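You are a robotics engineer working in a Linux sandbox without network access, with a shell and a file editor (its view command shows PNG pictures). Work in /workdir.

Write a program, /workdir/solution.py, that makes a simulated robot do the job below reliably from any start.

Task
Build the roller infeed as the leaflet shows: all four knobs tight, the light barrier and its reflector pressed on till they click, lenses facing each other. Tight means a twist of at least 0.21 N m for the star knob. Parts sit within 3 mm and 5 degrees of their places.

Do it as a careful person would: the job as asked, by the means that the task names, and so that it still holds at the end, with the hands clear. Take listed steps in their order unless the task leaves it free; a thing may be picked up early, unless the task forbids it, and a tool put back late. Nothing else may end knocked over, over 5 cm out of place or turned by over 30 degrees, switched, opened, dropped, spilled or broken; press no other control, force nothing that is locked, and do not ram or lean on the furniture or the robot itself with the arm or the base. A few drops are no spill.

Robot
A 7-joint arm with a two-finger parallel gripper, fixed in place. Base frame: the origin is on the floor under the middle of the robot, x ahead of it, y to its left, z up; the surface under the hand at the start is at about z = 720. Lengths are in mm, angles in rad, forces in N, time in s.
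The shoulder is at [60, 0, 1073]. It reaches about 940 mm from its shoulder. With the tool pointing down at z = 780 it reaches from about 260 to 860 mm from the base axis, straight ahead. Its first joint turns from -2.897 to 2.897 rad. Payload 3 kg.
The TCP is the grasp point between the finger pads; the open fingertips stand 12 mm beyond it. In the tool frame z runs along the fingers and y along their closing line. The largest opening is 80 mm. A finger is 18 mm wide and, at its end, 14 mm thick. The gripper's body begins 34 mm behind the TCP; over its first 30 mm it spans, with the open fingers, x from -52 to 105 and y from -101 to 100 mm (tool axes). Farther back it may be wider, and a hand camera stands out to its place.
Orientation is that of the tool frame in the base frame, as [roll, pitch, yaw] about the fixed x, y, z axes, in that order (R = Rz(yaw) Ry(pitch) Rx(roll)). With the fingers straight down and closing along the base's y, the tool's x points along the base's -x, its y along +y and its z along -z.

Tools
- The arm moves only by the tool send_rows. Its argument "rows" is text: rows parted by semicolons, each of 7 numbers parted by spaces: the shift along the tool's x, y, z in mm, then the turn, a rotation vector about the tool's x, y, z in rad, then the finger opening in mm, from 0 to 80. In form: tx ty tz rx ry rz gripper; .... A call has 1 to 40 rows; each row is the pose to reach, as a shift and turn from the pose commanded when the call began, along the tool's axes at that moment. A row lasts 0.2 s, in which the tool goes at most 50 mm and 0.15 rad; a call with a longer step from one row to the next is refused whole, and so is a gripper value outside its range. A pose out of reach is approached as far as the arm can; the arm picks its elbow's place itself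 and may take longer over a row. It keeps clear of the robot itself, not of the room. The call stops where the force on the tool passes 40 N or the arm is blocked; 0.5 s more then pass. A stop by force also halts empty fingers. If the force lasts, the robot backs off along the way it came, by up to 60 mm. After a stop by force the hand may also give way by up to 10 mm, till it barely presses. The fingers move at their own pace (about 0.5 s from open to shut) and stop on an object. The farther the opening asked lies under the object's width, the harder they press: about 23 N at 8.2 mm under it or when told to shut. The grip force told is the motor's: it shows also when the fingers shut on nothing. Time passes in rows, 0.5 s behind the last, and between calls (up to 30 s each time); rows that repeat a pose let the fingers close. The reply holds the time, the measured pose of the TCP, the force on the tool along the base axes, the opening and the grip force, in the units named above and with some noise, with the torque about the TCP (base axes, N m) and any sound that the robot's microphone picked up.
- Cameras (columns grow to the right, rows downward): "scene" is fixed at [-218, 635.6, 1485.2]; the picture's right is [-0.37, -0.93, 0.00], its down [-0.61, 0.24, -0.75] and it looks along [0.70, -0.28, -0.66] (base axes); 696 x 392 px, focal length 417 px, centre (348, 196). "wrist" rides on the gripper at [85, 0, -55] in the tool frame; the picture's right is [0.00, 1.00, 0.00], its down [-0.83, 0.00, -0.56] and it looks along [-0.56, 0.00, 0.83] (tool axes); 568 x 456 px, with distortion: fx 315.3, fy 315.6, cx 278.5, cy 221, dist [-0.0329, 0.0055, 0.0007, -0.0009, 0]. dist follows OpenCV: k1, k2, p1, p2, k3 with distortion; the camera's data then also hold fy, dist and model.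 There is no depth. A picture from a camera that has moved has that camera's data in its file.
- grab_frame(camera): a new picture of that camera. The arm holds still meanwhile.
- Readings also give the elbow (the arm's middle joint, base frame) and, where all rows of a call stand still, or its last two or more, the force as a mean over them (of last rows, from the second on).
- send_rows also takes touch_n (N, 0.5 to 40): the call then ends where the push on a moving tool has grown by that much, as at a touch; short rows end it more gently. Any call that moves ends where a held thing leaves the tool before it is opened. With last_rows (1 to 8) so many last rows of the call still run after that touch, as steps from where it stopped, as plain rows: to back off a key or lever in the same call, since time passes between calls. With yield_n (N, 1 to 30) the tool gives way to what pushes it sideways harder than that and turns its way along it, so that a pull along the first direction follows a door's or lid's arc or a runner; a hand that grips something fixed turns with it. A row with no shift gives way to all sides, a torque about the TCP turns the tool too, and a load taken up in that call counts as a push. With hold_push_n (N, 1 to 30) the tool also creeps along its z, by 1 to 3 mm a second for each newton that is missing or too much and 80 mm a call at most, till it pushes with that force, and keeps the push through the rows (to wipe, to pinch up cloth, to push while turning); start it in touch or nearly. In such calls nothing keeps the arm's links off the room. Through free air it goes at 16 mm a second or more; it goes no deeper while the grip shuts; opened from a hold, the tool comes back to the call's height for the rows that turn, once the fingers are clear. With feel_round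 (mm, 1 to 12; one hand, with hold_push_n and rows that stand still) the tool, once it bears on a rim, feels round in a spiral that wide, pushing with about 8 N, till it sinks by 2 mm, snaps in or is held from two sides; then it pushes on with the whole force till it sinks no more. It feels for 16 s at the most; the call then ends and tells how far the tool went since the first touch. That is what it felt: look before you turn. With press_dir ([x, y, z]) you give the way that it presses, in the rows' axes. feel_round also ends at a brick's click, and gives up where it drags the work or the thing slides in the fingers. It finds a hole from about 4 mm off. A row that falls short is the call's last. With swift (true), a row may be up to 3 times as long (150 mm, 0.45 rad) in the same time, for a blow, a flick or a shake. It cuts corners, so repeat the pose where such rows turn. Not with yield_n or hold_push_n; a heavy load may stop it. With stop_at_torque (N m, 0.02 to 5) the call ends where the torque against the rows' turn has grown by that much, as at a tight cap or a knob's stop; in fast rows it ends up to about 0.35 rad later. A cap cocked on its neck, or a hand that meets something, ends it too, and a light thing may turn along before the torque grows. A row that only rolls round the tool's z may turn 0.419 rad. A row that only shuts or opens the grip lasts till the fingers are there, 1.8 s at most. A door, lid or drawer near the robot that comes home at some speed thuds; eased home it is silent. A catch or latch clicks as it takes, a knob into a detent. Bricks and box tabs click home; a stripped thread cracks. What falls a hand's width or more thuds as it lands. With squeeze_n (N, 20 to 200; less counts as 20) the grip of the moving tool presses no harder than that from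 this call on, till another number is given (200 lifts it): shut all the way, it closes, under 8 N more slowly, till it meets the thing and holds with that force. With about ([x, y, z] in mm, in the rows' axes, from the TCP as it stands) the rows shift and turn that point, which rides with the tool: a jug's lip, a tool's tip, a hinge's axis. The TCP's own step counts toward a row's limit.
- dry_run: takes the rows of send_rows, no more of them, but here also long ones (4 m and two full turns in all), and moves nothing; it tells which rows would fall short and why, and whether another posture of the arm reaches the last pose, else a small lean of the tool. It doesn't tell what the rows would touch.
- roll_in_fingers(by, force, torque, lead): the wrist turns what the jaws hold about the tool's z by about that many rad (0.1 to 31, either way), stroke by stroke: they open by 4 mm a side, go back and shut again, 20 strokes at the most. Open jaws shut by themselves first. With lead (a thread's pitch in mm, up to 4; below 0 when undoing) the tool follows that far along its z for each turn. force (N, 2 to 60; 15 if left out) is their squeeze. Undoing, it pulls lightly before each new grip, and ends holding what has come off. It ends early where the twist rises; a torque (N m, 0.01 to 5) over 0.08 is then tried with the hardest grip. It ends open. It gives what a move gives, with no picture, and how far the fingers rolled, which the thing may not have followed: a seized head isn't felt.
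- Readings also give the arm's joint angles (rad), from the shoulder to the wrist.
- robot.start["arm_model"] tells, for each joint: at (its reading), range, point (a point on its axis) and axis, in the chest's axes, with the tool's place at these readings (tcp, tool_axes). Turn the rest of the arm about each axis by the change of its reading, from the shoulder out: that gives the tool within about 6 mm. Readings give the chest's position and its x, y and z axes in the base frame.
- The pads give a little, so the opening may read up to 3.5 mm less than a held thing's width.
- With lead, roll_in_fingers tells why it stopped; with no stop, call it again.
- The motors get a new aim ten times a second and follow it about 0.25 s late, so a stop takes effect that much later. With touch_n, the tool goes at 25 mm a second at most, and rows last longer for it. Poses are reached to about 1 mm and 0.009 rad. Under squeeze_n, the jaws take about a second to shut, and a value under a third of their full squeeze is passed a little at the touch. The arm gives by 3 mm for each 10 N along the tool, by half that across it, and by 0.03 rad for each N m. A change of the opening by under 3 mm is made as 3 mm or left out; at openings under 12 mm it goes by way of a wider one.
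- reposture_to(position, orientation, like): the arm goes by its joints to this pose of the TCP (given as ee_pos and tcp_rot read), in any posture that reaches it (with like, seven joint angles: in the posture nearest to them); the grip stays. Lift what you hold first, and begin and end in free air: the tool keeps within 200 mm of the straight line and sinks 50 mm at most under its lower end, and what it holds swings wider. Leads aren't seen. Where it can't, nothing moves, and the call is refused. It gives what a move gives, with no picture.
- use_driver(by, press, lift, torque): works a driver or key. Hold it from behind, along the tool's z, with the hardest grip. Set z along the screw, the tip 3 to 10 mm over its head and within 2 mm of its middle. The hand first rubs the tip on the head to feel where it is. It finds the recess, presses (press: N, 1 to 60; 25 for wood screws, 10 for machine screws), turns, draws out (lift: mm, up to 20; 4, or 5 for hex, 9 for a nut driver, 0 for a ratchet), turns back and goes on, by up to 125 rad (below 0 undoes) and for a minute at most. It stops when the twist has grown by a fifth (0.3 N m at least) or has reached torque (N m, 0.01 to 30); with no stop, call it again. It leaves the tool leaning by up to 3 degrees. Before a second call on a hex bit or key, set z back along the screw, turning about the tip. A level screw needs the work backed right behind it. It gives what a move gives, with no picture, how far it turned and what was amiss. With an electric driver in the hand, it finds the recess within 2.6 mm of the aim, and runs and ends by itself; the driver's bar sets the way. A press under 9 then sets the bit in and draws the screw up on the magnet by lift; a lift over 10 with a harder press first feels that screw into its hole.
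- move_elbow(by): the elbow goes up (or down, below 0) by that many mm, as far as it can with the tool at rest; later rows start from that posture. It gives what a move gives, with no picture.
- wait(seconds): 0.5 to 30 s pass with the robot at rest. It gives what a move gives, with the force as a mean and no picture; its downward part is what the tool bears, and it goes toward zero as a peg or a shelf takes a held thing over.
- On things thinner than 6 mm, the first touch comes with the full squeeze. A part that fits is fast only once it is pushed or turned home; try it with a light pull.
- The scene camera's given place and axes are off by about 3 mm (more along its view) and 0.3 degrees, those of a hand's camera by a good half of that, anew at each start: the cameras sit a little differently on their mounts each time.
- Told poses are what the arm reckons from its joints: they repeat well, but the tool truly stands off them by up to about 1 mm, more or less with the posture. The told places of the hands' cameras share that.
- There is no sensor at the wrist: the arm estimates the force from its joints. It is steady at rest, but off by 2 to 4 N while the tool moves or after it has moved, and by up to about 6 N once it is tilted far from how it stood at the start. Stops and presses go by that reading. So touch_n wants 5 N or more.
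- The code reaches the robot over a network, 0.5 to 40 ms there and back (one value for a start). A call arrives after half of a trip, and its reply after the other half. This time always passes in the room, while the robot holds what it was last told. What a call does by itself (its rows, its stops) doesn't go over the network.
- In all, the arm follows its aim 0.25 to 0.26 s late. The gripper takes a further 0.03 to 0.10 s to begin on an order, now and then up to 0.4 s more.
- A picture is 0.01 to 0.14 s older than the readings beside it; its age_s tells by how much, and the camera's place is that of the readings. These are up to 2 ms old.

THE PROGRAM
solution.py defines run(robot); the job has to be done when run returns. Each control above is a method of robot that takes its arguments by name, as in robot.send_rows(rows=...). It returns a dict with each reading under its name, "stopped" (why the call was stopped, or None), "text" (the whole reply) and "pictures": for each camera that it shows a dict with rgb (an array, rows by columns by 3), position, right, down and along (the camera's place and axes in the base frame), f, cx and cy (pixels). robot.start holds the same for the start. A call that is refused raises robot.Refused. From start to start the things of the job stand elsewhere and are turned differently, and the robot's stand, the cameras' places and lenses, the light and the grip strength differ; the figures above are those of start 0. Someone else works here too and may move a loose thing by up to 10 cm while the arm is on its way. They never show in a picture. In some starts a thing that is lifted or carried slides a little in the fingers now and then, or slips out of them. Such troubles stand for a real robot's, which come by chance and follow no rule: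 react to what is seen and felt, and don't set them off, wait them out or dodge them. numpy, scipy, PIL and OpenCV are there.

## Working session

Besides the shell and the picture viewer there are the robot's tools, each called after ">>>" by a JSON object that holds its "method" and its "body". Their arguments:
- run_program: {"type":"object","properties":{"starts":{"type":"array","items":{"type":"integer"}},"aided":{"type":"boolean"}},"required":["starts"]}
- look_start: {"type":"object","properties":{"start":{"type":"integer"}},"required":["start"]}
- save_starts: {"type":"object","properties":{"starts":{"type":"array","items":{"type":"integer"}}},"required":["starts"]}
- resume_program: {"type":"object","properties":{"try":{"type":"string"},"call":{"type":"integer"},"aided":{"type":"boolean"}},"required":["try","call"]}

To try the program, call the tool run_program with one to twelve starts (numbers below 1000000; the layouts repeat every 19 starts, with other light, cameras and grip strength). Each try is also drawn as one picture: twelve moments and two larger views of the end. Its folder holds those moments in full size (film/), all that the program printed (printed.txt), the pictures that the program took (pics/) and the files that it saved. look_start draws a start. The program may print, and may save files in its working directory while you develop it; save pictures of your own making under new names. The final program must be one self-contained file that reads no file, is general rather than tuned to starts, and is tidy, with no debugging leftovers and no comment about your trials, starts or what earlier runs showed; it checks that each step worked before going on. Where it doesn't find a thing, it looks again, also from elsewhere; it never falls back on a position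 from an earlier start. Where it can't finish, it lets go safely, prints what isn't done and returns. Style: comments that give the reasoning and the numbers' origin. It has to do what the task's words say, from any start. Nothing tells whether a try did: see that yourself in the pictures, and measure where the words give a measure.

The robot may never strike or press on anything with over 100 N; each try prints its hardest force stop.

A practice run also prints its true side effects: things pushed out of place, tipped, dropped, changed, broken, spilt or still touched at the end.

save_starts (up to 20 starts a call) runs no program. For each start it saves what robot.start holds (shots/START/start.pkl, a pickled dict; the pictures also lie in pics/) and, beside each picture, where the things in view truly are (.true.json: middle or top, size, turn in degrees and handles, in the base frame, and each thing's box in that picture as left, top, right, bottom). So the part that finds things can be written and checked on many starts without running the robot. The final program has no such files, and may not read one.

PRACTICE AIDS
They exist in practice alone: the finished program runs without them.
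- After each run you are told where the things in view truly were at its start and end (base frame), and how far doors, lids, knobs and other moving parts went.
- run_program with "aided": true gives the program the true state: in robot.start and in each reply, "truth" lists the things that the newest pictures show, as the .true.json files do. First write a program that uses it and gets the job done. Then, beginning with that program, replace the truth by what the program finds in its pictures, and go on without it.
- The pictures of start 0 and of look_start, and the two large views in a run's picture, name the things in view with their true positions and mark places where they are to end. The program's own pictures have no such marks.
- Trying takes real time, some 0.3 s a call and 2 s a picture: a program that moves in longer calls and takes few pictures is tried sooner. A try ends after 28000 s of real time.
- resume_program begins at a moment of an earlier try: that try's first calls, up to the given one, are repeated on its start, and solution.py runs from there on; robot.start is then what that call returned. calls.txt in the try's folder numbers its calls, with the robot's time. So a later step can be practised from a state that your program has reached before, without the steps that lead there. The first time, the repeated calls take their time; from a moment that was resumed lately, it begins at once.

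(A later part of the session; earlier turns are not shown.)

>>> {"method": "run_program", "body": {"starts": [20,21,22,23,24,25,26], "aided": true}}

```text
start 20: the program ran to its end; ended at 39 s after 35 calls; force stops 0; side effects: none; picture: runs/020_start20/film.png
truly, at the start (base frame, mm): roller frame middle [604.0, -27.0, 748.0], turned -91.0 degrees; roller middle [350.0, 248.0, 741.0], turned 2.0 degrees; roller middle [401.0, 227.0, 741.0], turned 3.0 degrees; roller middle [451.0, 229.0, 741.0], turned 3.0 degrees; roller middle [501.0, 231.0, 741.0], turned 3.0 degrees; roller middle [551.0, 234.0, 741.0], turned 3.0 degrees; roller middle [681.0, 223.0, 735.0], turned 8.0 degrees; guide rail middle [426.0, 20.0, 734.0], turned 96.0 degrees; guide rail middle [336.0, -57.0, 734.0], turned 93.0 degrees; end stop middle [706.0, -336.0, 753.0], turned 68.0 degrees; star knob middle [420.0, -198.0, 735.0], turned -80.0 degrees; star knob middle [344.0, -449.0, 735.0], turned 44.0 degrees; star knob middle [445.0, -432.0, 735.0], turned 116.0 degrees; star knob middle [665.0, -268.0, 735.0], turned -174.0 degrees; light barrier middle [524.0, -371.0, 730.0], turned 57.0 degrees; reflector middle [450.0, -344.0, 728.0], turned 136.0 degrees
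truly, at the end (base frame, mm): roller frame middle [604.0, -27.0, 748.0], turned -91.0 degrees; roller middle [350.0, 248.0, 741.0], turned 2.0 degrees; roller middle [401.0, 227.0, 741.0], turned 3.0 degrees; roller middle [451.0, 229.0, 741.0], turned 3.0 degrees; roller middle [501.0, 231.0, 741.0], turned 3.0 degrees; roller middle [551.0, 234.0, 741.0], turned 3.0 degrees; roller middle [681.0, 223.0, 735.0], turned 8.0 degrees; guide rail middle [426.0, 20.0, 734.0], turned 96.0 degrees; guide rail middle [336.0, -57.0, 734.0], turned 93.0 degrees; end stop middle [706.0, -336.0, 753.0], turned 68.0 degrees; star knob middle [420.0, -198.0, 735.0], turned -80.0 degrees; star knob middle [445.0, -432.0, 735.0], turned 116.0 degrees; star knob middle [665.0, -268.0, 735.0], turned -174.0 degrees; light barrier middle [524.0, -371.0, 730.0], turned 57.0 degrees; reflector middle [450.0, -344.0, 728.0], turned 136.0 degrees; leaflet middle [860.0, -41.0, 853.0], turned -84.0 degrees

start 21: the program ran to its end; ended at 40 s after 35 calls; force stops 0; side effects: none; picture: runs/020_start21/film.png
truly, at the start (base frame, mm): roller frame middle [472.0, 436.0, 748.0], turned 133.0 degrees; roller middle [105.0, 411.0, 735.0], turned -132.0 degrees; roller middle [169.0, 525.0, 741.0], turned 40.0 degrees; roller middle [207.0, 557.0, 741.0], turned 40.0 degrees; roller middle [246.0, 589.0, 741.0], turned 40.0 degrees; roller middle [284.0, 621.0, 741.0], turned 40.0 degrees; roller middle [423.0, 748.0, 735.0], turned 36.0 degrees; guide rail middle [377.0, 345.0, 734.0], turned -47.0 degrees; guide rail middle [270.0, 299.0, 734.0], turned 121.0 degrees; end stop middle [706.0, 292.0, 753.0], turned -49.0 degrees; star knob middle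 [771.0, 232.0, 735.0], turned 26.0 degrees; star knob middle [564.0, 135.0, 735.0], turned 87.0 degrees; star knob middle [679.0, 112.0, 735.0], turned 0.0 degrees; star knob middle [424.0, 182.0, 735.0], turned -93.0 degrees; light barrier middle [699.0, 367.0, 730.0], turned 69.0 degrees; reflector middle [745.0, 166.0, 728.0], turned 38.0 degrees
truly, at the end (base frame, mm): roller frame middle [472.0, 436.0, 748.0], turned 133.0 degrees; roller middle [105.0, 411.0, 735.0], turned -132.0 degrees; roller middle [169.0, 525.0, 741.0], turned 40.0 degrees; roller middle [207.0, 557.0, 741.0], turned 40.0 degrees; roller middle [246.0, 589.0, 741.0], turned 40.0 degrees; roller middle [284.0, 621.0, 741.0], turned 40.0 degrees; roller middle [423.0, 748.0, 735.0], turned 36.0 degrees; guide rail middle [377.0, 345.0, 734.0], turned -47.0 degrees; guide rail middle [270.0, 299.0, 734.0], turned 121.0 degrees; star knob middle [564.0, 135.0, 735.0], turned 87.0 degrees; star knob middle [679.0, 112.0, 735.0], turned 0.0 degrees; star knob middle [424.0, 182.0, 735.0], turned -93.0 degrees; leaflet middle [675.0, 604.0, 853.0], turned -48.0 degrees; roller board middle [226.0, 573.0, 726.0], turned -50.0 degrees

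start 22: the program ran to its end; ended at 37 s after 35 calls; force stops 0; side effects: none; picture: runs/020_start22/film.png
truly, at the start (base frame, mm): roller frame middle [491.0, 352.0, 748.0], turned -45.0 degrees; roller middle [118.0, 405.0, 741.0], turned 45.0 degrees; roller middle [153.0, 440.0, 741.0], turned 45.0 degrees; roller middle [189.0, 475.0, 741.0], turned 45.0 degrees; roller middle [225.0, 510.0, 741.0], turned 45.0 degrees; roller middle [260.0, 545.0, 741.0], turned 45.0 degrees; roller middle [348.0, 618.0, 735.0], turned 48.0 degrees; guide rail middle [324.0, 302.0, 734.0], turned 133.0 degrees; guide rail middle [323.0, 164.0, 734.0], turned -34.0 degrees; end stop middle [700.0, 198.0, 753.0], turned 39.0 degrees; star knob middle [635.0, -93.0, 735.0], turned 149.0 degrees; star knob middle [653.0, 91.0, 735.0], turned 178.0 degrees; star knob middle [665.0, 17.0, 735.0], turned -125.0 degrees; star knob middle [626.0, 178.0, 735.0], turned 128.0 degrees; light barrier middle [794.0, 136.0, 730.0], turned -126.0 degrees; reflector middle [796.0, 222.0, 728.0], turned 135.0 degrees
truly, at the end (base frame, mm): roller frame middle [491.0, 352.0, 748.0], turned -45.0 degrees; roller middle [118.0, 405.0, 741.0], turned 45.0 degrees; roller middle [153.0, 440.0, 741.0], turned 45.0 degrees; roller middle [189.0, 475.0, 741.0], turned 45.0 degrees; roller middle [225.0, 510.0, 741.0], turned 45.0 degrees; roller middle [260.0, 545.0, 741.0], turned 45.0 degrees; roller middle [348.0, 618.0, 735.0], turned 48.0 degrees; guide rail middle [324.0, 302.0, 734.0], turned 133.0 degrees; guide rail middle [323.0, 164.0, 734.0], turned -34.0 degrees; end stop middle [700.0, 198.0, 753.0], turned 39.0 degrees; star knob middle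 [635.0, -93.0, 735.0], turned 149.0 degrees; star knob middle [653.0, 91.0, 735.0], turned 178.0 degrees; star knob middle [665.0, 17.0, 735.0], turned -125.0 degrees; star knob middle [626.0, 178.0, 735.0], turned 128.0 degrees; leaflet middle [660.0, 541.0, 853.0], turned -54.0 degrees; roller board middle [207.0, 493.0, 726.0], turned -45.0 degrees

start 23: the program ran to its end; ended at 40 s after 35 calls; force stops 0; side effects: none; picture: runs/020_start23/film.png
truly, at the start (base frame, mm): roller frame middle [434.0, 405.0, 748.0], turned -39.0 degrees; roller middle [103.0, 471.0, 741.0], turned 42.0 degrees; roller middle [140.0, 505.0, 741.0], turned 42.0 degrees; roller middle [177.0, 539.0, 741.0], turned 42.0 degrees; roller middle [214.0, 572.0, 741.0], turned 42.0 degrees; roller middle [251.0, 606.0, 741.0], turned 42.0 degrees; roller middle [288.0, 640.0, 741.0], turned 42.0 degrees; guide rail middle [290.0, 323.0, 734.0], turned -53.0 degrees; guide rail middle [235.0, 248.0, 734.0], turned 134.0 degrees; end stop middle [418.0, 55.0, 753.0], turned -147.0 degrees; star knob middle [517.0, -38.0, 735.0], turned -70.0 degrees; star knob middle [604.0, 128.0, 735.0], turned -133.0 degrees; star knob middle [709.0, 201.0, 735.0], turned -136.0 degrees; star knob middle [617.0, 281.0, 735.0], turned 50.0 degrees; light barrier middle [554.0, 67.0, 730.0], turned -29.0 degrees; reflector middle [427.0, 186.0, 728.0], turned 124.0 degrees
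truly, at the end (base frame, mm): roller frame middle [434.0, 405.0, 748.0], turned -39.0 degrees; roller middle [103.0, 471.0, 741.0], turned 42.0 degrees; roller middle [140.0, 505.0, 741.0], turned 42.0 degrees; roller middle [177.0, 539.0, 741.0], turned 42.0 degrees; roller middle [214.0, 572.0, 741.0], turned 42.0 degrees; roller middle [251.0, 606.0, 741.0], turned 42.0 degrees; roller middle [288.0, 640.0, 741.0], turned 42.0 degrees; guide rail middle [290.0, 323.0, 734.0], turned -53.0 degrees; guide rail middle [235.0, 248.0, 734.0], turned 134.0 degrees; end stop middle [418.0, 55.0, 753.0], turned -147.0 degrees; star knob middle [517.0, -38.0, 735.0], turned -70.0 degrees; star knob middle [604.0, 128.0, 735.0], turned -133.0 degrees; star knob middle [709.0, 201.0, 735.0], turned -136.0 degrees; star knob middle [617.0, 281.0, 735.0], turned 50.0 degrees; light barrier middle [554.0, 67.0, 730.0], turned -29.0 degrees; reflector middle [427.0, 186.0, 728.0], turned 124.0 degrees

start 24: the program ran to its end; ended at 40 s after 35 calls; force stops 0; side effects: none; picture: runs/020_start24/film.png
truly, at the start (base frame, mm): roller frame middle [451.0, 391.0, 748.0], turned -52.0 degrees; roller middle [71.0, 411.0, 735.0], turned 40.0 degrees; roller middle [153.0, 498.0, 741.0], turned 42.0 degrees; roller middle [190.0, 532.0, 741.0], turned 42.0 degrees; roller middle [227.0, 565.0, 741.0], turned 42.0 degrees; roller middle [264.0, 599.0, 741.0], turned 42.0 degrees; roller middle [350.0, 687.0, 738.0], turned -24.0 degrees; guide rail middle [304.0, 329.0, 734.0], turned -44.0 degrees; guide rail middle [254.0, 267.0, 734.0], turned 147.0 degrees; end stop middle [738.0, 260.0, 753.0], turned 27.0 degrees; star knob middle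 [472.0, 97.0, 735.0], turned 17.0 degrees; star knob middle [668.0, 65.0, 735.0], turned 27.0 degrees; star knob middle [418.0, 185.0, 735.0], turned 137.0 degrees; star knob middle [548.0, -16.0, 735.0], turned 44.0 degrees; light barrier middle [630.0, 247.0, 730.0], turned 77.0 degrees; reflector middle [586.0, 96.0, 728.0], turned -132.0 degrees
truly, at the end (base frame, mm): roller frame middle [451.0, 391.0, 748.0], turned -52.0 degrees; roller middle [71.0, 411.0, 735.0], turned 40.0 degrees; roller middle [153.0, 498.0, 741.0], turned 42.0 degrees; roller middle [190.0, 532.0, 741.0], turned 42.0 degrees; roller middle [227.0, 565.0, 741.0], turned 42.0 degrees; roller middle [264.0, 599.0, 741.0], turned 42.0 degrees; roller middle [350.0, 687.0, 738.0], turned -24.0 degrees; guide rail middle [304.0, 329.0, 734.0], turned -44.0 degrees; guide rail middle [254.0, 267.0, 734.0], turned 147.0 degrees; end stop middle [738.0, 260.0, 753.0], turned 27.0 degrees; star knob middle [472.0, 97.0, 735.0], turned 17.0 degrees; star knob middle [668.0, 65.0, 735.0], turned 27.0 degrees; star knob middle [418.0, 185.0, 735.0], turned 137.0 degrees; star knob middle [548.0, -16.0, 735.0], turned 44.0 degrees; light barrier middle [630.0, 247.0, 730.0], turned 77.0 degrees; reflector middle [586.0, 96.0, 728.0], turned -132.0 degrees

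start 25: the program ran to its end; ended at 39 s after 35 calls; force stops 0; side effects: none; picture: runs/020_start25/film.png
truly, at the start (base frame, mm): roller frame middle [483.0, 378.0, 748.0], turned -45.0 degrees; roller middle [155.0, 449.0, 741.0], turned 42.0 degrees; roller middle [180.0, 339.0, 735.0], turned -132.0 degrees; roller middle [230.0, 516.0, 741.0], turned 42.0 degrees; roller middle [267.0, 549.0, 741.0], turned 42.0 degrees; roller middle [304.0, 583.0, 741.0], turned 42.0 degrees; roller middle [341.0, 616.0, 741.0], turned 42.0 degrees; guide rail middle [377.0, 296.0, 734.0], turned -44.0 degrees; guide rail middle [373.0, 213.0, 734.0], turned 134.0 degrees; end stop middle [844.0, 336.0, 753.0], turned 173.0 degrees; star knob middle [634.0, 54.0, 735.0], turned -108.0 degrees; star knob middle [552.0, 143.0, 735.0], turned 113.0 degrees; star knob middle [321.0, 177.0, 735.0], turned -62.0 degrees; star knob middle [660.0, -81.0, 735.0], turned 132.0 degrees; light barrier middle [618.0, 180.0, 730.0], turned 151.0 degrees; reflector middle [729.0, 103.0, 728.0], turned 148.0 degrees
truly, at the end (base frame, mm): roller frame middle [483.0, 378.0, 748.0], turned -45.0 degrees; roller middle [155.0, 449.0, 741.0], turned 42.0 degrees; roller middle [180.0, 339.0, 735.0], turned -132.0 degrees; roller middle [230.0, 516.0, 741.0], turned 42.0 degrees; roller middle [267.0, 549.0, 741.0], turned 42.0 degrees; roller middle [304.0, 583.0, 741.0], turned 42.0 degrees; roller middle [341.0, 616.0, 741.0], turned 42.0 degrees; guide rail middle [377.0, 296.0, 734.0], turned -44.0 degrees; guide rail middle [373.0, 213.0, 734.0], turned 134.0 degrees; star knob middle [634.0, 54.0, 735.0], turned -108.0 degrees; star knob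 middle [552.0, 143.0, 735.0], turned 113.0 degrees; star knob middle [321.0, 177.0, 735.0], turned -62.0 degrees; star knob middle [660.0, -81.0, 735.0], turned 132.0 degrees; light barrier middle [618.0, 180.0, 730.0], turned 151.0 degrees; reflector middle [729.0, 103.0, 728.0], turned 148.0 degrees; leaflet middle [622.0, 592.0, 853.0], turned -50.0 degrees

start 26: the program ran to its end; ended at 40 s after 35 calls; force stops 0; side effects: none; picture: runs/020_start26/film.png
truly, at the start (base frame, mm): roller frame middle [587.0, 396.0, 748.0], turned -49.0 degrees; roller middle [226.0, 401.0, 741.0], turned 48.0 degrees; roller middle [259.0, 438.0, 741.0], turned 48.0 degrees; roller middle [293.0, 475.0, 741.0], turned 48.0 degrees; roller middle [326.0, 512.0, 741.0], turned 48.0 degrees; roller middle [360.0, 549.0, 741.0], turned 48.0 degrees; roller middle [499.0, 700.0, 735.0], turned 154.0 degrees; guide rail middle [461.0, 302.0, 734.0], turned -51.0 degrees; guide rail middle [425.0, 225.0, 734.0], turned 132.0 degrees; end stop middle [662.0, 121.0, 753.0], turned 166.0 degrees; star knob middle [572.0, 195.0, 735.0], turned -61.0 degrees; star knob middle [761.0, 11.0, 735.0], turned -63.0 degrees; star knob middle [842.0, 88.0, 735.0], turned -146.0 degrees; star knob middle [838.0, 217.0, 735.0], turned -19.0 degrees; light barrier middle [770.0, 243.0, 730.0], turned -55.0 degrees; reflector middle [676.0, 28.0, 728.0], turned -30.0 degrees
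truly, at the end (base frame, mm): roller frame middle [587.0, 396.0, 748.0], turned -49.0 degrees; roller middle [226.0, 401.0, 741.0], turned 48.0 degrees; roller middle [259.0, 438.0, 741.0], turned 48.0 degrees; roller middle [293.0, 475.0, 741.0], turned 48.0 degrees; roller middle [326.0, 512.0, 741.0], turned 48.0 degrees; roller middle [360.0, 549.0, 741.0], turned 48.0 degrees; roller middle [499.0, 700.0, 735.0], turned 154.0 degrees; guide rail middle [461.0, 302.0, 734.0], turned -51.0 degrees; guide rail middle [425.0, 225.0, 734.0], turned 132.0 degrees; end stop middle [662.0, 121.0, 753.0], turned 166.0 degrees; star knob middle [572.0, 195.0, 735.0], turned -61.0 degrees; star knob middle [761.0, 11.0, 735.0], turned -63.0 degrees; star knob middle [842.0, 88.0, 735.0], turned -146.0 degrees; star knob middle [838.0, 217.0, 735.0], turned -19.0 degrees; light barrier middle [770.0, 243.0, 730.0], turned -55.0 degrees; reflector middle [676.0, 28.0, 728.0], turned -30.0 degrees
```

```bash
cd /workdir; ls; ls src dev runs; cat src/10_head.py src/20_shapes.py
```

```text
dev
pics
runs
shots
solution.py
src
start0
v
dev:
dims.py
e1.py
e2.py
e3.py
e4.py
e5.py
explib.py
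geo.py
h0.py
k1.py
lg.sh
lib.py
m1.py
m2.py
m3.py
m4.py
m5.py
m6.py
m7.py
m8.py
m9.py
mk.sh
mont.py
t1.py
t2.py
t3.py
t4.py
t5.py
vv.py

runs:
002_start14
003_start0
004_start0
005_start0
006_start0
006_start1
006_start10
006_start8
007_start0
008_start0
009_start0
010_start0
011_start0
012_start0
013_start19
014_start19
015_start19
016_start19
017_start19
018_start19
019_start19
020_start20
020_start21
020_start22
020_start23
020_start24
020_start25
020_start26

src:
10_head.py
20_shapes.py
25_parts.py
30_vision.py
import itertools

import cv2
import numpy as np
from scipy.spatial.transform import Rotation

# ---------------------------------------------------------------------------
# Poses: 4 x 4 matrices, lengths in mm.
# ---------------------------------------------------------------------------

X, Y, Z = np.eye(3)
TABLE = 720.0  # height of the bench top, from the task


def unit(v):
    v = np.asarray(v, float)
    return v / np.maximum(np.linalg.norm(v, axis=-1, keepdims=True), 1e-9)


def pose(place=(0, 0, 0), axes=np.eye(3)):
    T = np.eye(4)
    T[:3, :3], T[:3, 3] = axes, place
    return T


def shift(x=0.0, y=0.0, z=0.0):
    return pose((x, y, z))


def turn(vector):
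    return pose(axes=Rotation.from_rotvec(np.asarray(vector, float)).as_matrix())


def turn_of(T):
    return Rotation.from_matrix(T[:3, :3]).as_rotvec()


def inverse(T):
    return pose(-T[:3, :3].T @ T[:3, 3], T[:3, :3].T)


def apply(T, points):
    return np.asarray(points, float) @ T[:3, :3].T + T[:3, 3]


def nudge(six):
    """The small move given by a shift and a rotation vector."""
    return shift(*six[:3]) @ turn(six[3:])


def six_of(T):
    return np.r_[T[:3, 3], turn_of(T)]


def turned_about(T, point, vector):
    """T after a turn about a point, both given in the base frame."""
    return shift(*point) @ turn(vector) @ shift(*-np.asarray(point)) @ T


def bearing(v):
    return float(np.arctan2(v[1], v[0]))


def wrap(angle):
    return (angle + np.pi) % (2 * np.pi) - np.pi


def angle_between(a, b):
    return float(np.arccos(np.clip(unit(a) @ unit(b), -1, 1)))


def cross2(a, b):
    return a[..., 0] * b[..., 1] - a[..., 1] * b[..., 0]


# ---------------------------------------------------------------------------
# Shapes. Every part is a few prisms, which give its edges, outline and bulk.
# ---------------------------------------------------------------------------

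ALONG = {"z": np.eye(4),                         # outline in (x, y)
         "x": pose(axes=np.c_[Y, Z, X]),         # outline in (y, z)
         "y": pose(axes=np.c_[Z, X, Y])}         # outline in (z, x)


class Prism:
    """An outline drawn out from lo to hi along one of the part's axes.

    `edges` names those worth fitting: the "lo" rim, the "hi" rim and the "side" edges.
    A prism that isn't `solid` (a hole's rim, a printed ring) hides nothing.
    """

    def __init__(self, outline, lo, hi, along="z", edges="lo hi side", solid=True):
        xy = np.asarray(outline, float)
        if cross2(xy, np.roll(xy, -1, 0)).sum() < 0:
            xy = xy[::-1]
        self.xy, self.run = xy, np.roll(xy, -1, 0) - xy
        self.lo, self.hi, self.solid, self.T = lo, hi, solid, ALONG[along]
        count, axes = len(xy), self.T[:3, :3]
        self.low, self.high = (np.c_[xy, np.full(count, h)] @ axes.T for h in (lo, hi))
        side = unit(np.c_[self.run[:, 1], -self.run[:, 0], np.zeros(count)]) @ axes.T
        up, before = np.tile(axes[:, 2], (count, 1)), np.roll(side, 1, 0)
        # Facets that meet at under 45 degrees stand for a curve: they show only as its outline.
        sharp = (side * before).sum(1) < 0.7
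        always = np.ones(count, bool)
        kinds = {"lo": (self.low, np.roll(self.low, -1, 0), side, -up, always),
                 "hi": (self.high, np.roll(self.high, -1, 0), side, up, always),
                 "side": (self.low, self.high, side, before, sharp)}
        self.edges = [kinds[name] for name in edges.split()]

    def covers(self, xy):
        """Whether points lie within the outline (by counting crossings)."""
        rise = xy[:, None, 1] - self.xy[:, 1]
        share = rise / np.where(self.run[:, 1] == 0, 1e-12, self.run[:, 1])
        spans = (rise < 0) != (rise < self.run[:, 1])
        return (spans & (xy[:, None, 0] < self.xy[:, 0] + share * self.run[:, 0])).sum(1) % 2 == 1

    def hides(self, points, eye):
        """Whether the prism stands between the points and the eye."""
        p, d = points @ self.T[:3, :3], (eye - points) @ self.T[:3, :3]
        to = self.xy - p[:, None, :2]
        slant = cross2(d[:, None, :2], self.run) + 1e-12
        t, share = cross2(to, self.run) / slant, cross2(to, d[:, None, :2]) / slant
        height = p[:, None, 2] + t * d[:, None, 2]
        hit = ((t > 0) & (t < 1) & (share >= 0) & (share <= 1)
               & (height > self.lo) & (height < self.hi)).any(1)
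        for cap in (self.lo, self.hi):
            t = (cap - p[:, 2]) / (d[:, 2] + 1e-12)
            hit |= (t > 0) & (t < 1) & self.covers(p[:, :2] + t[:, None] * d[:, :2])
        return hit

    def distance(self, points):
        """Distance from the prism's surface, below zero inside."""
        p = points @ self.T[:3, :3]
        to = p[:, None, :2] - self.xy
        share = np.clip((to * self.run).sum(2) / (self.run ** 2).sum(1), 0, 1)
        across = np.linalg.norm(to - share[..., None] * self.run, axis=2).min(1)
        across = np.where(self.covers(p[:, :2]), -across, across)
        along = np.maximum(self.lo - p[:, 2], p[:, 2] - self.hi)
        outside = np.hypot(np.maximum(across, 0), np.maximum(along, 0))
        return outside + np.minimum(np.maximum(across, along), 0)

    def faces(self):
        walls = np.stack([self.low, np.roll(self.low, -1, 0), np.roll(self.high, -1, 0), self.high], 1)
        return [self.low, self.high, *walls]


def rectangle(a0, a1, b0, b1):
    return [(a0, b0), (a1, b0), (a1, b1), (a0, b1)]


def circle(radius, a=0.0, b=0.0, facets=36):
    angle = np.arange(facets) * 2 * np.pi / facets
    return np.c_[a + radius * np.cos(angle), b + radius * np.sin(angle)]


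def box(x0, x1, y0, y1, z0, z1, **options):
    return Prism(rectangle(x0, x1, y0, y1), z0, z1, **options)


class Shape:
    """A part's prisms and the name of its colour (see View.shade)."""

    def __init__(self, colour, *prisms):
        self.colour, self.prisms = colour, prisms
        self.solids = [p for p in prisms if p.solid]
        self.corners = np.vstack([np.r_[p.low, p.high] for p in self.solids])
        self.middle = (self.corners.min(0) + self.corners.max(0)) / 2
        self.radius = np.linalg.norm(self.corners - self.middle, axis=1).max()
        groups = [group for p in prisms for group in p.edges]
        self.edges = [np.concatenate(column) for column in zip(*groups)]

    def hides(self, points, eye):
        hit = np.zeros(len(points), bool)
        ray = unit(eye - points)
        near = np.linalg.norm(np.cross(self.middle - points, ray), axis=1) < self.radius
        for prism in self.solids if near.any() else ():
            hit[near] |= prism.hides(points[near], eye)
        return hit

    def distance(self, points):
        return np.min([p.distance(points) for p in self.solids], axis=0)

    def edge_points(self, eye, step):
        """Points on the edges that the eye sees, with each edge's direction and outward side."""
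        a, b, one, other, sharp = self.edges
        sees_one, sees_other = (((eye - a) * n).sum(1) > 0 for n in (one, other))
        keep = (sees_one != sees_other) | (sees_one & sharp)
        a, run, out = a[keep], (b - a)[keep], unit(one + other)[keep]
        # Even spacing along all the edges, end to end.
        length = np.linalg.norm(run, axis=1)
        ends = np.cumsum(length)
        at = np.arange(step / 2, ends[-1], step) if len(ends) else np.zeros(0)
        k = np.searchsorted(ends, at)
        back = ends[k] - at
        points = a[k] + run[k] * (1 - back / length[k])[:, None]
        # Corners are rounded in the pictures: stay off the ends of straight edges.
        margin = np.where(length[k] > 5, np.minimum(step / 2, length[k] / 4), 0)
        good = (back >= margin) & (length[k] - back >= margin)
        good &= ~self.hides(points + 0.15 * out[k], eye)
        return points[good], unit(run[k])[good], out[k][good]
```

```bash
cd /workdir; cat src/25_parts.py src/30_vision.py
```

```text
# ---------------------------------------------------------------------------
# The kit. Sizes were measured by fitting these shapes to close wrist pictures;
# where each part goes is what the leaflet shows.
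# ---------------------------------------------------------------------------

# The frame: origin on the bench under its middle, x toward the end stop, -y the label's side.
BEAM_TOP = 46.0
SLOTS = -133.0 + 47.0 * np.arange(6)
GROOVE = 141.0
STUDS = [(x, y) for y in (77.0, -77.0) for x in (-109.5, 31.5)]
PEG_X, PEG_Y = 118.0, 79.0  # the square peg is at -y, the flat one at +y


def frame_shape():
    inner, outer, end, notch_end = 58.1, 89.75, 154.85, 67.55
    beam = [(end, inner), (end, outer), (-end, outer), (-end, inner)]
    for x, half in [*((x, 4.75) for x in SLOTS), (GROOVE, 3.7)]:
        beam += [(x - half, inner), (x - half, notch_end), (x + half, notch_end), (x + half, inner)]
    beams = [Prism(np.array(beam) * [1, side], 0, BEAM_TOP, edges="hi") for side in (1, -1)]
    bars = [box(x - 15, x + 15, -inner, inner, 0, 10, edges="") for x in (-130, 0, 135)]
    studs = [Prism(circle(3, x, y, 12), BEAM_TOP, BEAM_TOP + 10.5, edges="") for x, y in STUDS]
    pegs = [box(PEG_X - a, PEG_X + a, y - b, y + b, BEAM_TOP, BEAM_TOP + 11, edges="")
            for y, a, b in ((-PEG_Y, 4.6, 4.6), (PEG_Y, 9, 2.5))]
    return Shape("metal", *beams, *bars, *studs, *pegs)


def star_outline():
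    angle = np.arange(40) * 2 * np.pi / 40
    return (14 + 2.5 * np.cos(5 * angle))[:, None] * np.c_[-np.sin(angle), np.cos(angle)]


FRAME = frame_shape()
# Origin at its middle, y along the axle.
ROLLER = Shape("metal", Prism(circle(15), -54.4, 54.4, "y"),
               Prism(circle(3.9, facets=24), -66.4, 66.4, "y"))
# The others have their origin under the middle of the face that they stand on when mounted.
STOP = Shape("yellow", Prism([(8.9, 55.3), (2.9, 55.3), (2.9, 66), (-2.9, 66), (-2.9, 55.3), (-8.9, 55.3),
                              (-8.9, -55.3), (-2.9, -55.3), (-2.9, -66), (2.9, -66), (2.9, -55.3),
                              (8.9, -55.3)], 0, 65))
# An angle along x, its upright flange at -y.
RAIL = Shape("green", Prism([(-15.8, 0), (15.8, 0), (15.8, 4), (-12, 4), (-12, 28), (-15.8, 28)],
                            -109.6, 109.6, "x"),
             *(Prism(circle(3.7, x, 3, 16), 0, 4, edges="hi", solid=False) for x in (-70.5, 70.5)))
KNOB = Shape("black", Prism(circle(7.6), 0, 12, edges="lo side"), Prism(circle(7.1), 12, 28.3, edges="side"),
             Prism(star_outline(), 28.3, 41.5))
# Both look along their +y.
BARRIER = Shape("blue", box(-12.8, 12.8, -9.9, 9.9, 0, 41.5),
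                *(Prism(circle(r, 28.9, 0, 24), 0, 10, "y", edges="hi", solid=False) for r in (5.9, 9.6)))
REFLECTOR = Shape("red", box(-12.85, 12.85, -7.8, 7.8, 0, 41.5))


# ---------------------------------------------------------------------------
# Pictures: projection, colours, and fitting a shape's edges.
# ---------------------------------------------------------------------------

class View:
    """One picture, its camera's pose and lens, and the hand's state when it was taken."""

    def __init__(self, picture, camera=None, tool=None, blinds=()):
        self.rgb = np.asarray(picture["rgb"])[..., :3].astype(np.float32)
        self.size = np.array(self.rgb.shape[1::-1])
        self.focal = np.array([picture["f"], picture.get("fy", picture["f"])])
        self.centre = np.array([picture["cx"], picture["cy"]])
        self.dist = np.asarray(picture.get("dist", np.zeros(5)), float)
        self.camera = told_camera(picture) if camera is None else camera
        self.tool = tool
        self.blinds = list(blinds)  # (shape, pose) of what rides in front of the lens
        red, green, blue = self.rgb.transpose(2, 0, 1)
        # Brightness and two colour differences: linear in the pixels, so blur doesn't move an edge.
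        self.tones = np.dstack([(red + green + blue) / 3, red - blue, green - (red + blue) / 2])
        self.shades = {}

    @property
    def eye(self):
        return self.camera[:3, 3]

    def lens(self, local):
        """Pixels of points given in the camera's axes (OpenCV's distortion model)."""
        x, y = np.moveaxis(local[..., :2] / np.maximum(local[..., 2:], 1e-3), -1, 0).clip(-2, 2)
        k1, k2, p1, p2, k3 = self.dist
        r2 = x * x + y * y
        gain = 1 + r2 * (k1 + r2 * (k2 + r2 * k3))
        bent = np.stack([x * gain + 2 * p1 * x * y + p2 * (r2 + 2 * x * x),
                         y * gain + 2 * p2 * x * y + p1 * (r2 + 2 * y * y)], -1)
        return bent * self.focal + self.centre

    def project(self, points):
        return self.lens(apply(inverse(self.camera), points))

    def within(self, pixels, margin=3):
        return ((pixels >= margin) & (pixels <= self.size - 1 - margin)).all(-1)

    def hidden(self, points, others=()):
        hit = np.zeros(len(points), bool)
        for shape, T in [*self.blinds, *others]:
            back = inverse(T)
            hit |= shape.hides(apply(back, points), apply(back, self.eye))
        return hit

    def outline(self, shape, T):
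        """The mask that a shape at that pose would fill."""
        mask = np.zeros(self.rgb.shape[:2], np.uint8)
        for prism in shape.solids:
            for face in prism.faces():
                pixels = np.round(self.project(apply(T, face)) * 8).astype(np.int32)
                cv2.fillPoly(mask, [pixels], 1, shift=3)
        return mask


def told_camera(picture):
    axes = np.c_[picture["right"], picture["down"], picture["along"]]
    return pose(picture["position"], Rotation.from_matrix(axes).as_matrix())


def sample(image, pixels):
    """Bilinear values of an image at an array of pixel positions."""
    grid = np.asarray(pixels, np.float32)
    flat = grid.reshape(-1, 2)
    rows = np.resize(flat, (-(-len(flat) // 512), 512, 2))  # remap limits a row's length
    values = cv2.remap(image, rows[..., 0], rows[..., 1], cv2.INTER_LINEAR,
                       borderMode=cv2.BORDER_REPLICATE)
    return values.reshape(-1, *image.shape[2:])[:len(flat)].reshape(*grid.shape[:-1], *image.shape[2:])


def edge_matches(view, shape, T, reach, others=(), by_colour=False):
    """Searches across each visible edge of the shape for that edge in the picture.

    Returns the shape's points, the pixels found for them, the edges' normals in the picture,
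    and how many points were tried.
    """
    eye = apply(inverse(T), view.eye)
    mm_per_pixel = max(np.linalg.norm(eye - shape.middle), 60) / view.focal[0]
    points, run, out = shape.edge_points(eye, 4 * mm_per_pixel)
    world = apply(T, points)
    pixels = view.project(world)
    keep = view.within(pixels, reach + 3)
    keep[keep] = ~view.hidden(apply(T, points + 0.6 * out)[keep], others)
    points, run, out, pixels = points[keep], run[keep], out[keep], pixels[keep]
    if not len(points):
        return points, pixels, pixels, 0
    along = unit(view.project(apply(T, points + 0.1 * run)) - pixels)
    normal = along[:, ::-1] * [1, -1]
    outward = ((view.project(apply(T, points + 0.1 * out)) - pixels) * normal).sum(1)
    normal *= np.where(outward < 0, -1, 1)[:, None]
    steps = np.arange(-reach - 3, reach + 3.01, 0.5)
    grid = (pixels[:, None, None] + steps[None, :, None, None] * normal[:, None, None]
            + np.array([-1.0, 0, 1])[None, None, :, None] * along[:, None, None])
    if by_colour:
        # Only the outer outline counts: there the part's colour ends.
        rim = sample(view.outline(shape, T).astype(np.float32), pixels + 2.5 * normal) < 0.3
        total = np.cumsum(sample(view.shade(shape.colour), grid).mean(2), axis=1)
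        strength = (2 * total[:, 5:-7] - total[:, :-12] - total[:, 10:-2]) / 5 * rim[:, None]
        least, tried = 0.3, int(rim.sum())
    else:
        profile = sample(view.tones, grid).mean(2)
        strength = np.linalg.norm(profile[:, 8:-4] - profile[:, 4:-8], axis=2)
        least, tried = 6.0, len(points)  # grain leaves about 2 grey levels here
    steps = steps[6:-6]
    peak = np.zeros(strength.shape, bool)
    peak[:, 1:-1] = (strength[:, 1:-1] >= strength[:, :-2]) & (strength[:, 1:-1] > strength[:, 2:])
    best = (strength * peak * np.exp(-0.5 * (steps / reach) ** 2)).argmax(1).clip(1, len(steps) - 2)
    row = np.arange(len(best))
    before, top, after = (strength[row, best + k] for k in (-1, 0, 1))
    offset = steps[best] + 0.25 * (after - before) / np.maximum(2 * top - before - after, 1e-6)
    good = peak[row, best] & (top > least)
    return points[good], (pixels + offset[:, None] * normal)[good], normal[good], tried


def settle(residuals, start, spread, scale):
    """Robust Gauss-Newton: least pixel residuals, with each unknown held to 0 +- its spread.

    Errors along one edge go together, so a point counts as if it were good to only 1 px.
    Returns the unknowns and their covariance.
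    """
    x, spread = np.array(start, float), np.asarray(spread, float)
    probes = np.diag(np.minimum(spread, 1) * 1e-3)
    for _ in range(4):
        r = residuals(x)
        J = np.stack([(residuals(x + h) - r) / h.sum() for h in probes], 1)
        weight = 1 / (1 + (r / scale) ** 2) ** 2
        normal = J.T @ (J * weight[:, None]) + np.diag(spread ** -2)
        x -= np.linalg.solve(normal, J.T @ (weight * r) + x / spread ** 2)
    return x, np.linalg.inv(normal)


def misses(view, T, matches):
    points, pixels, normal, _ = matches
    return ((view.project(apply(T, points)) - pixels) * normal).sum(1)


COARSE = ((16, True), (10, True), (5, True), (3, False), (2, False), (2, False))
FINE = ((6, False), (4, False), (3, False), (2, False), (2, False))


def fit(views, shape, T, spread, pivot=None, rounds=COARSE, others=()):
    """Fits a shape's pose to pictures, from the guess T.

    `spread` says how far the guess may be off (3 shifts, 3 turns) in the axes of `pivot`, by
    default the base's axes at the part's middle. Returns the pose, the share of the visible
    edge points that then lie on an edge of the picture, and their number.
    """
    pivot = shift(*apply(T, shape.middle)) if pivot is None else pivot
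    rest, x = inverse(pivot) @ T, np.zeros(6)

    def placed(x):
        return pivot @ nudge(x) @ rest

    for reach, by_colour in rounds:
        found = [edge_matches(v, shape, placed(x), reach, others, by_colour) for v in views]

        def residuals(x):
            return np.concatenate([misses(v, placed(x), m) for v, m in zip(views, found)])

        x, _ = settle(residuals, x, spread, 0.6 * reach)
    on_edge, tried = int((np.abs(residuals(x)) < 0.9).sum()), sum(m[3] for m in found)
    return placed(x), on_edge / max(tried, 1), on_edge
```

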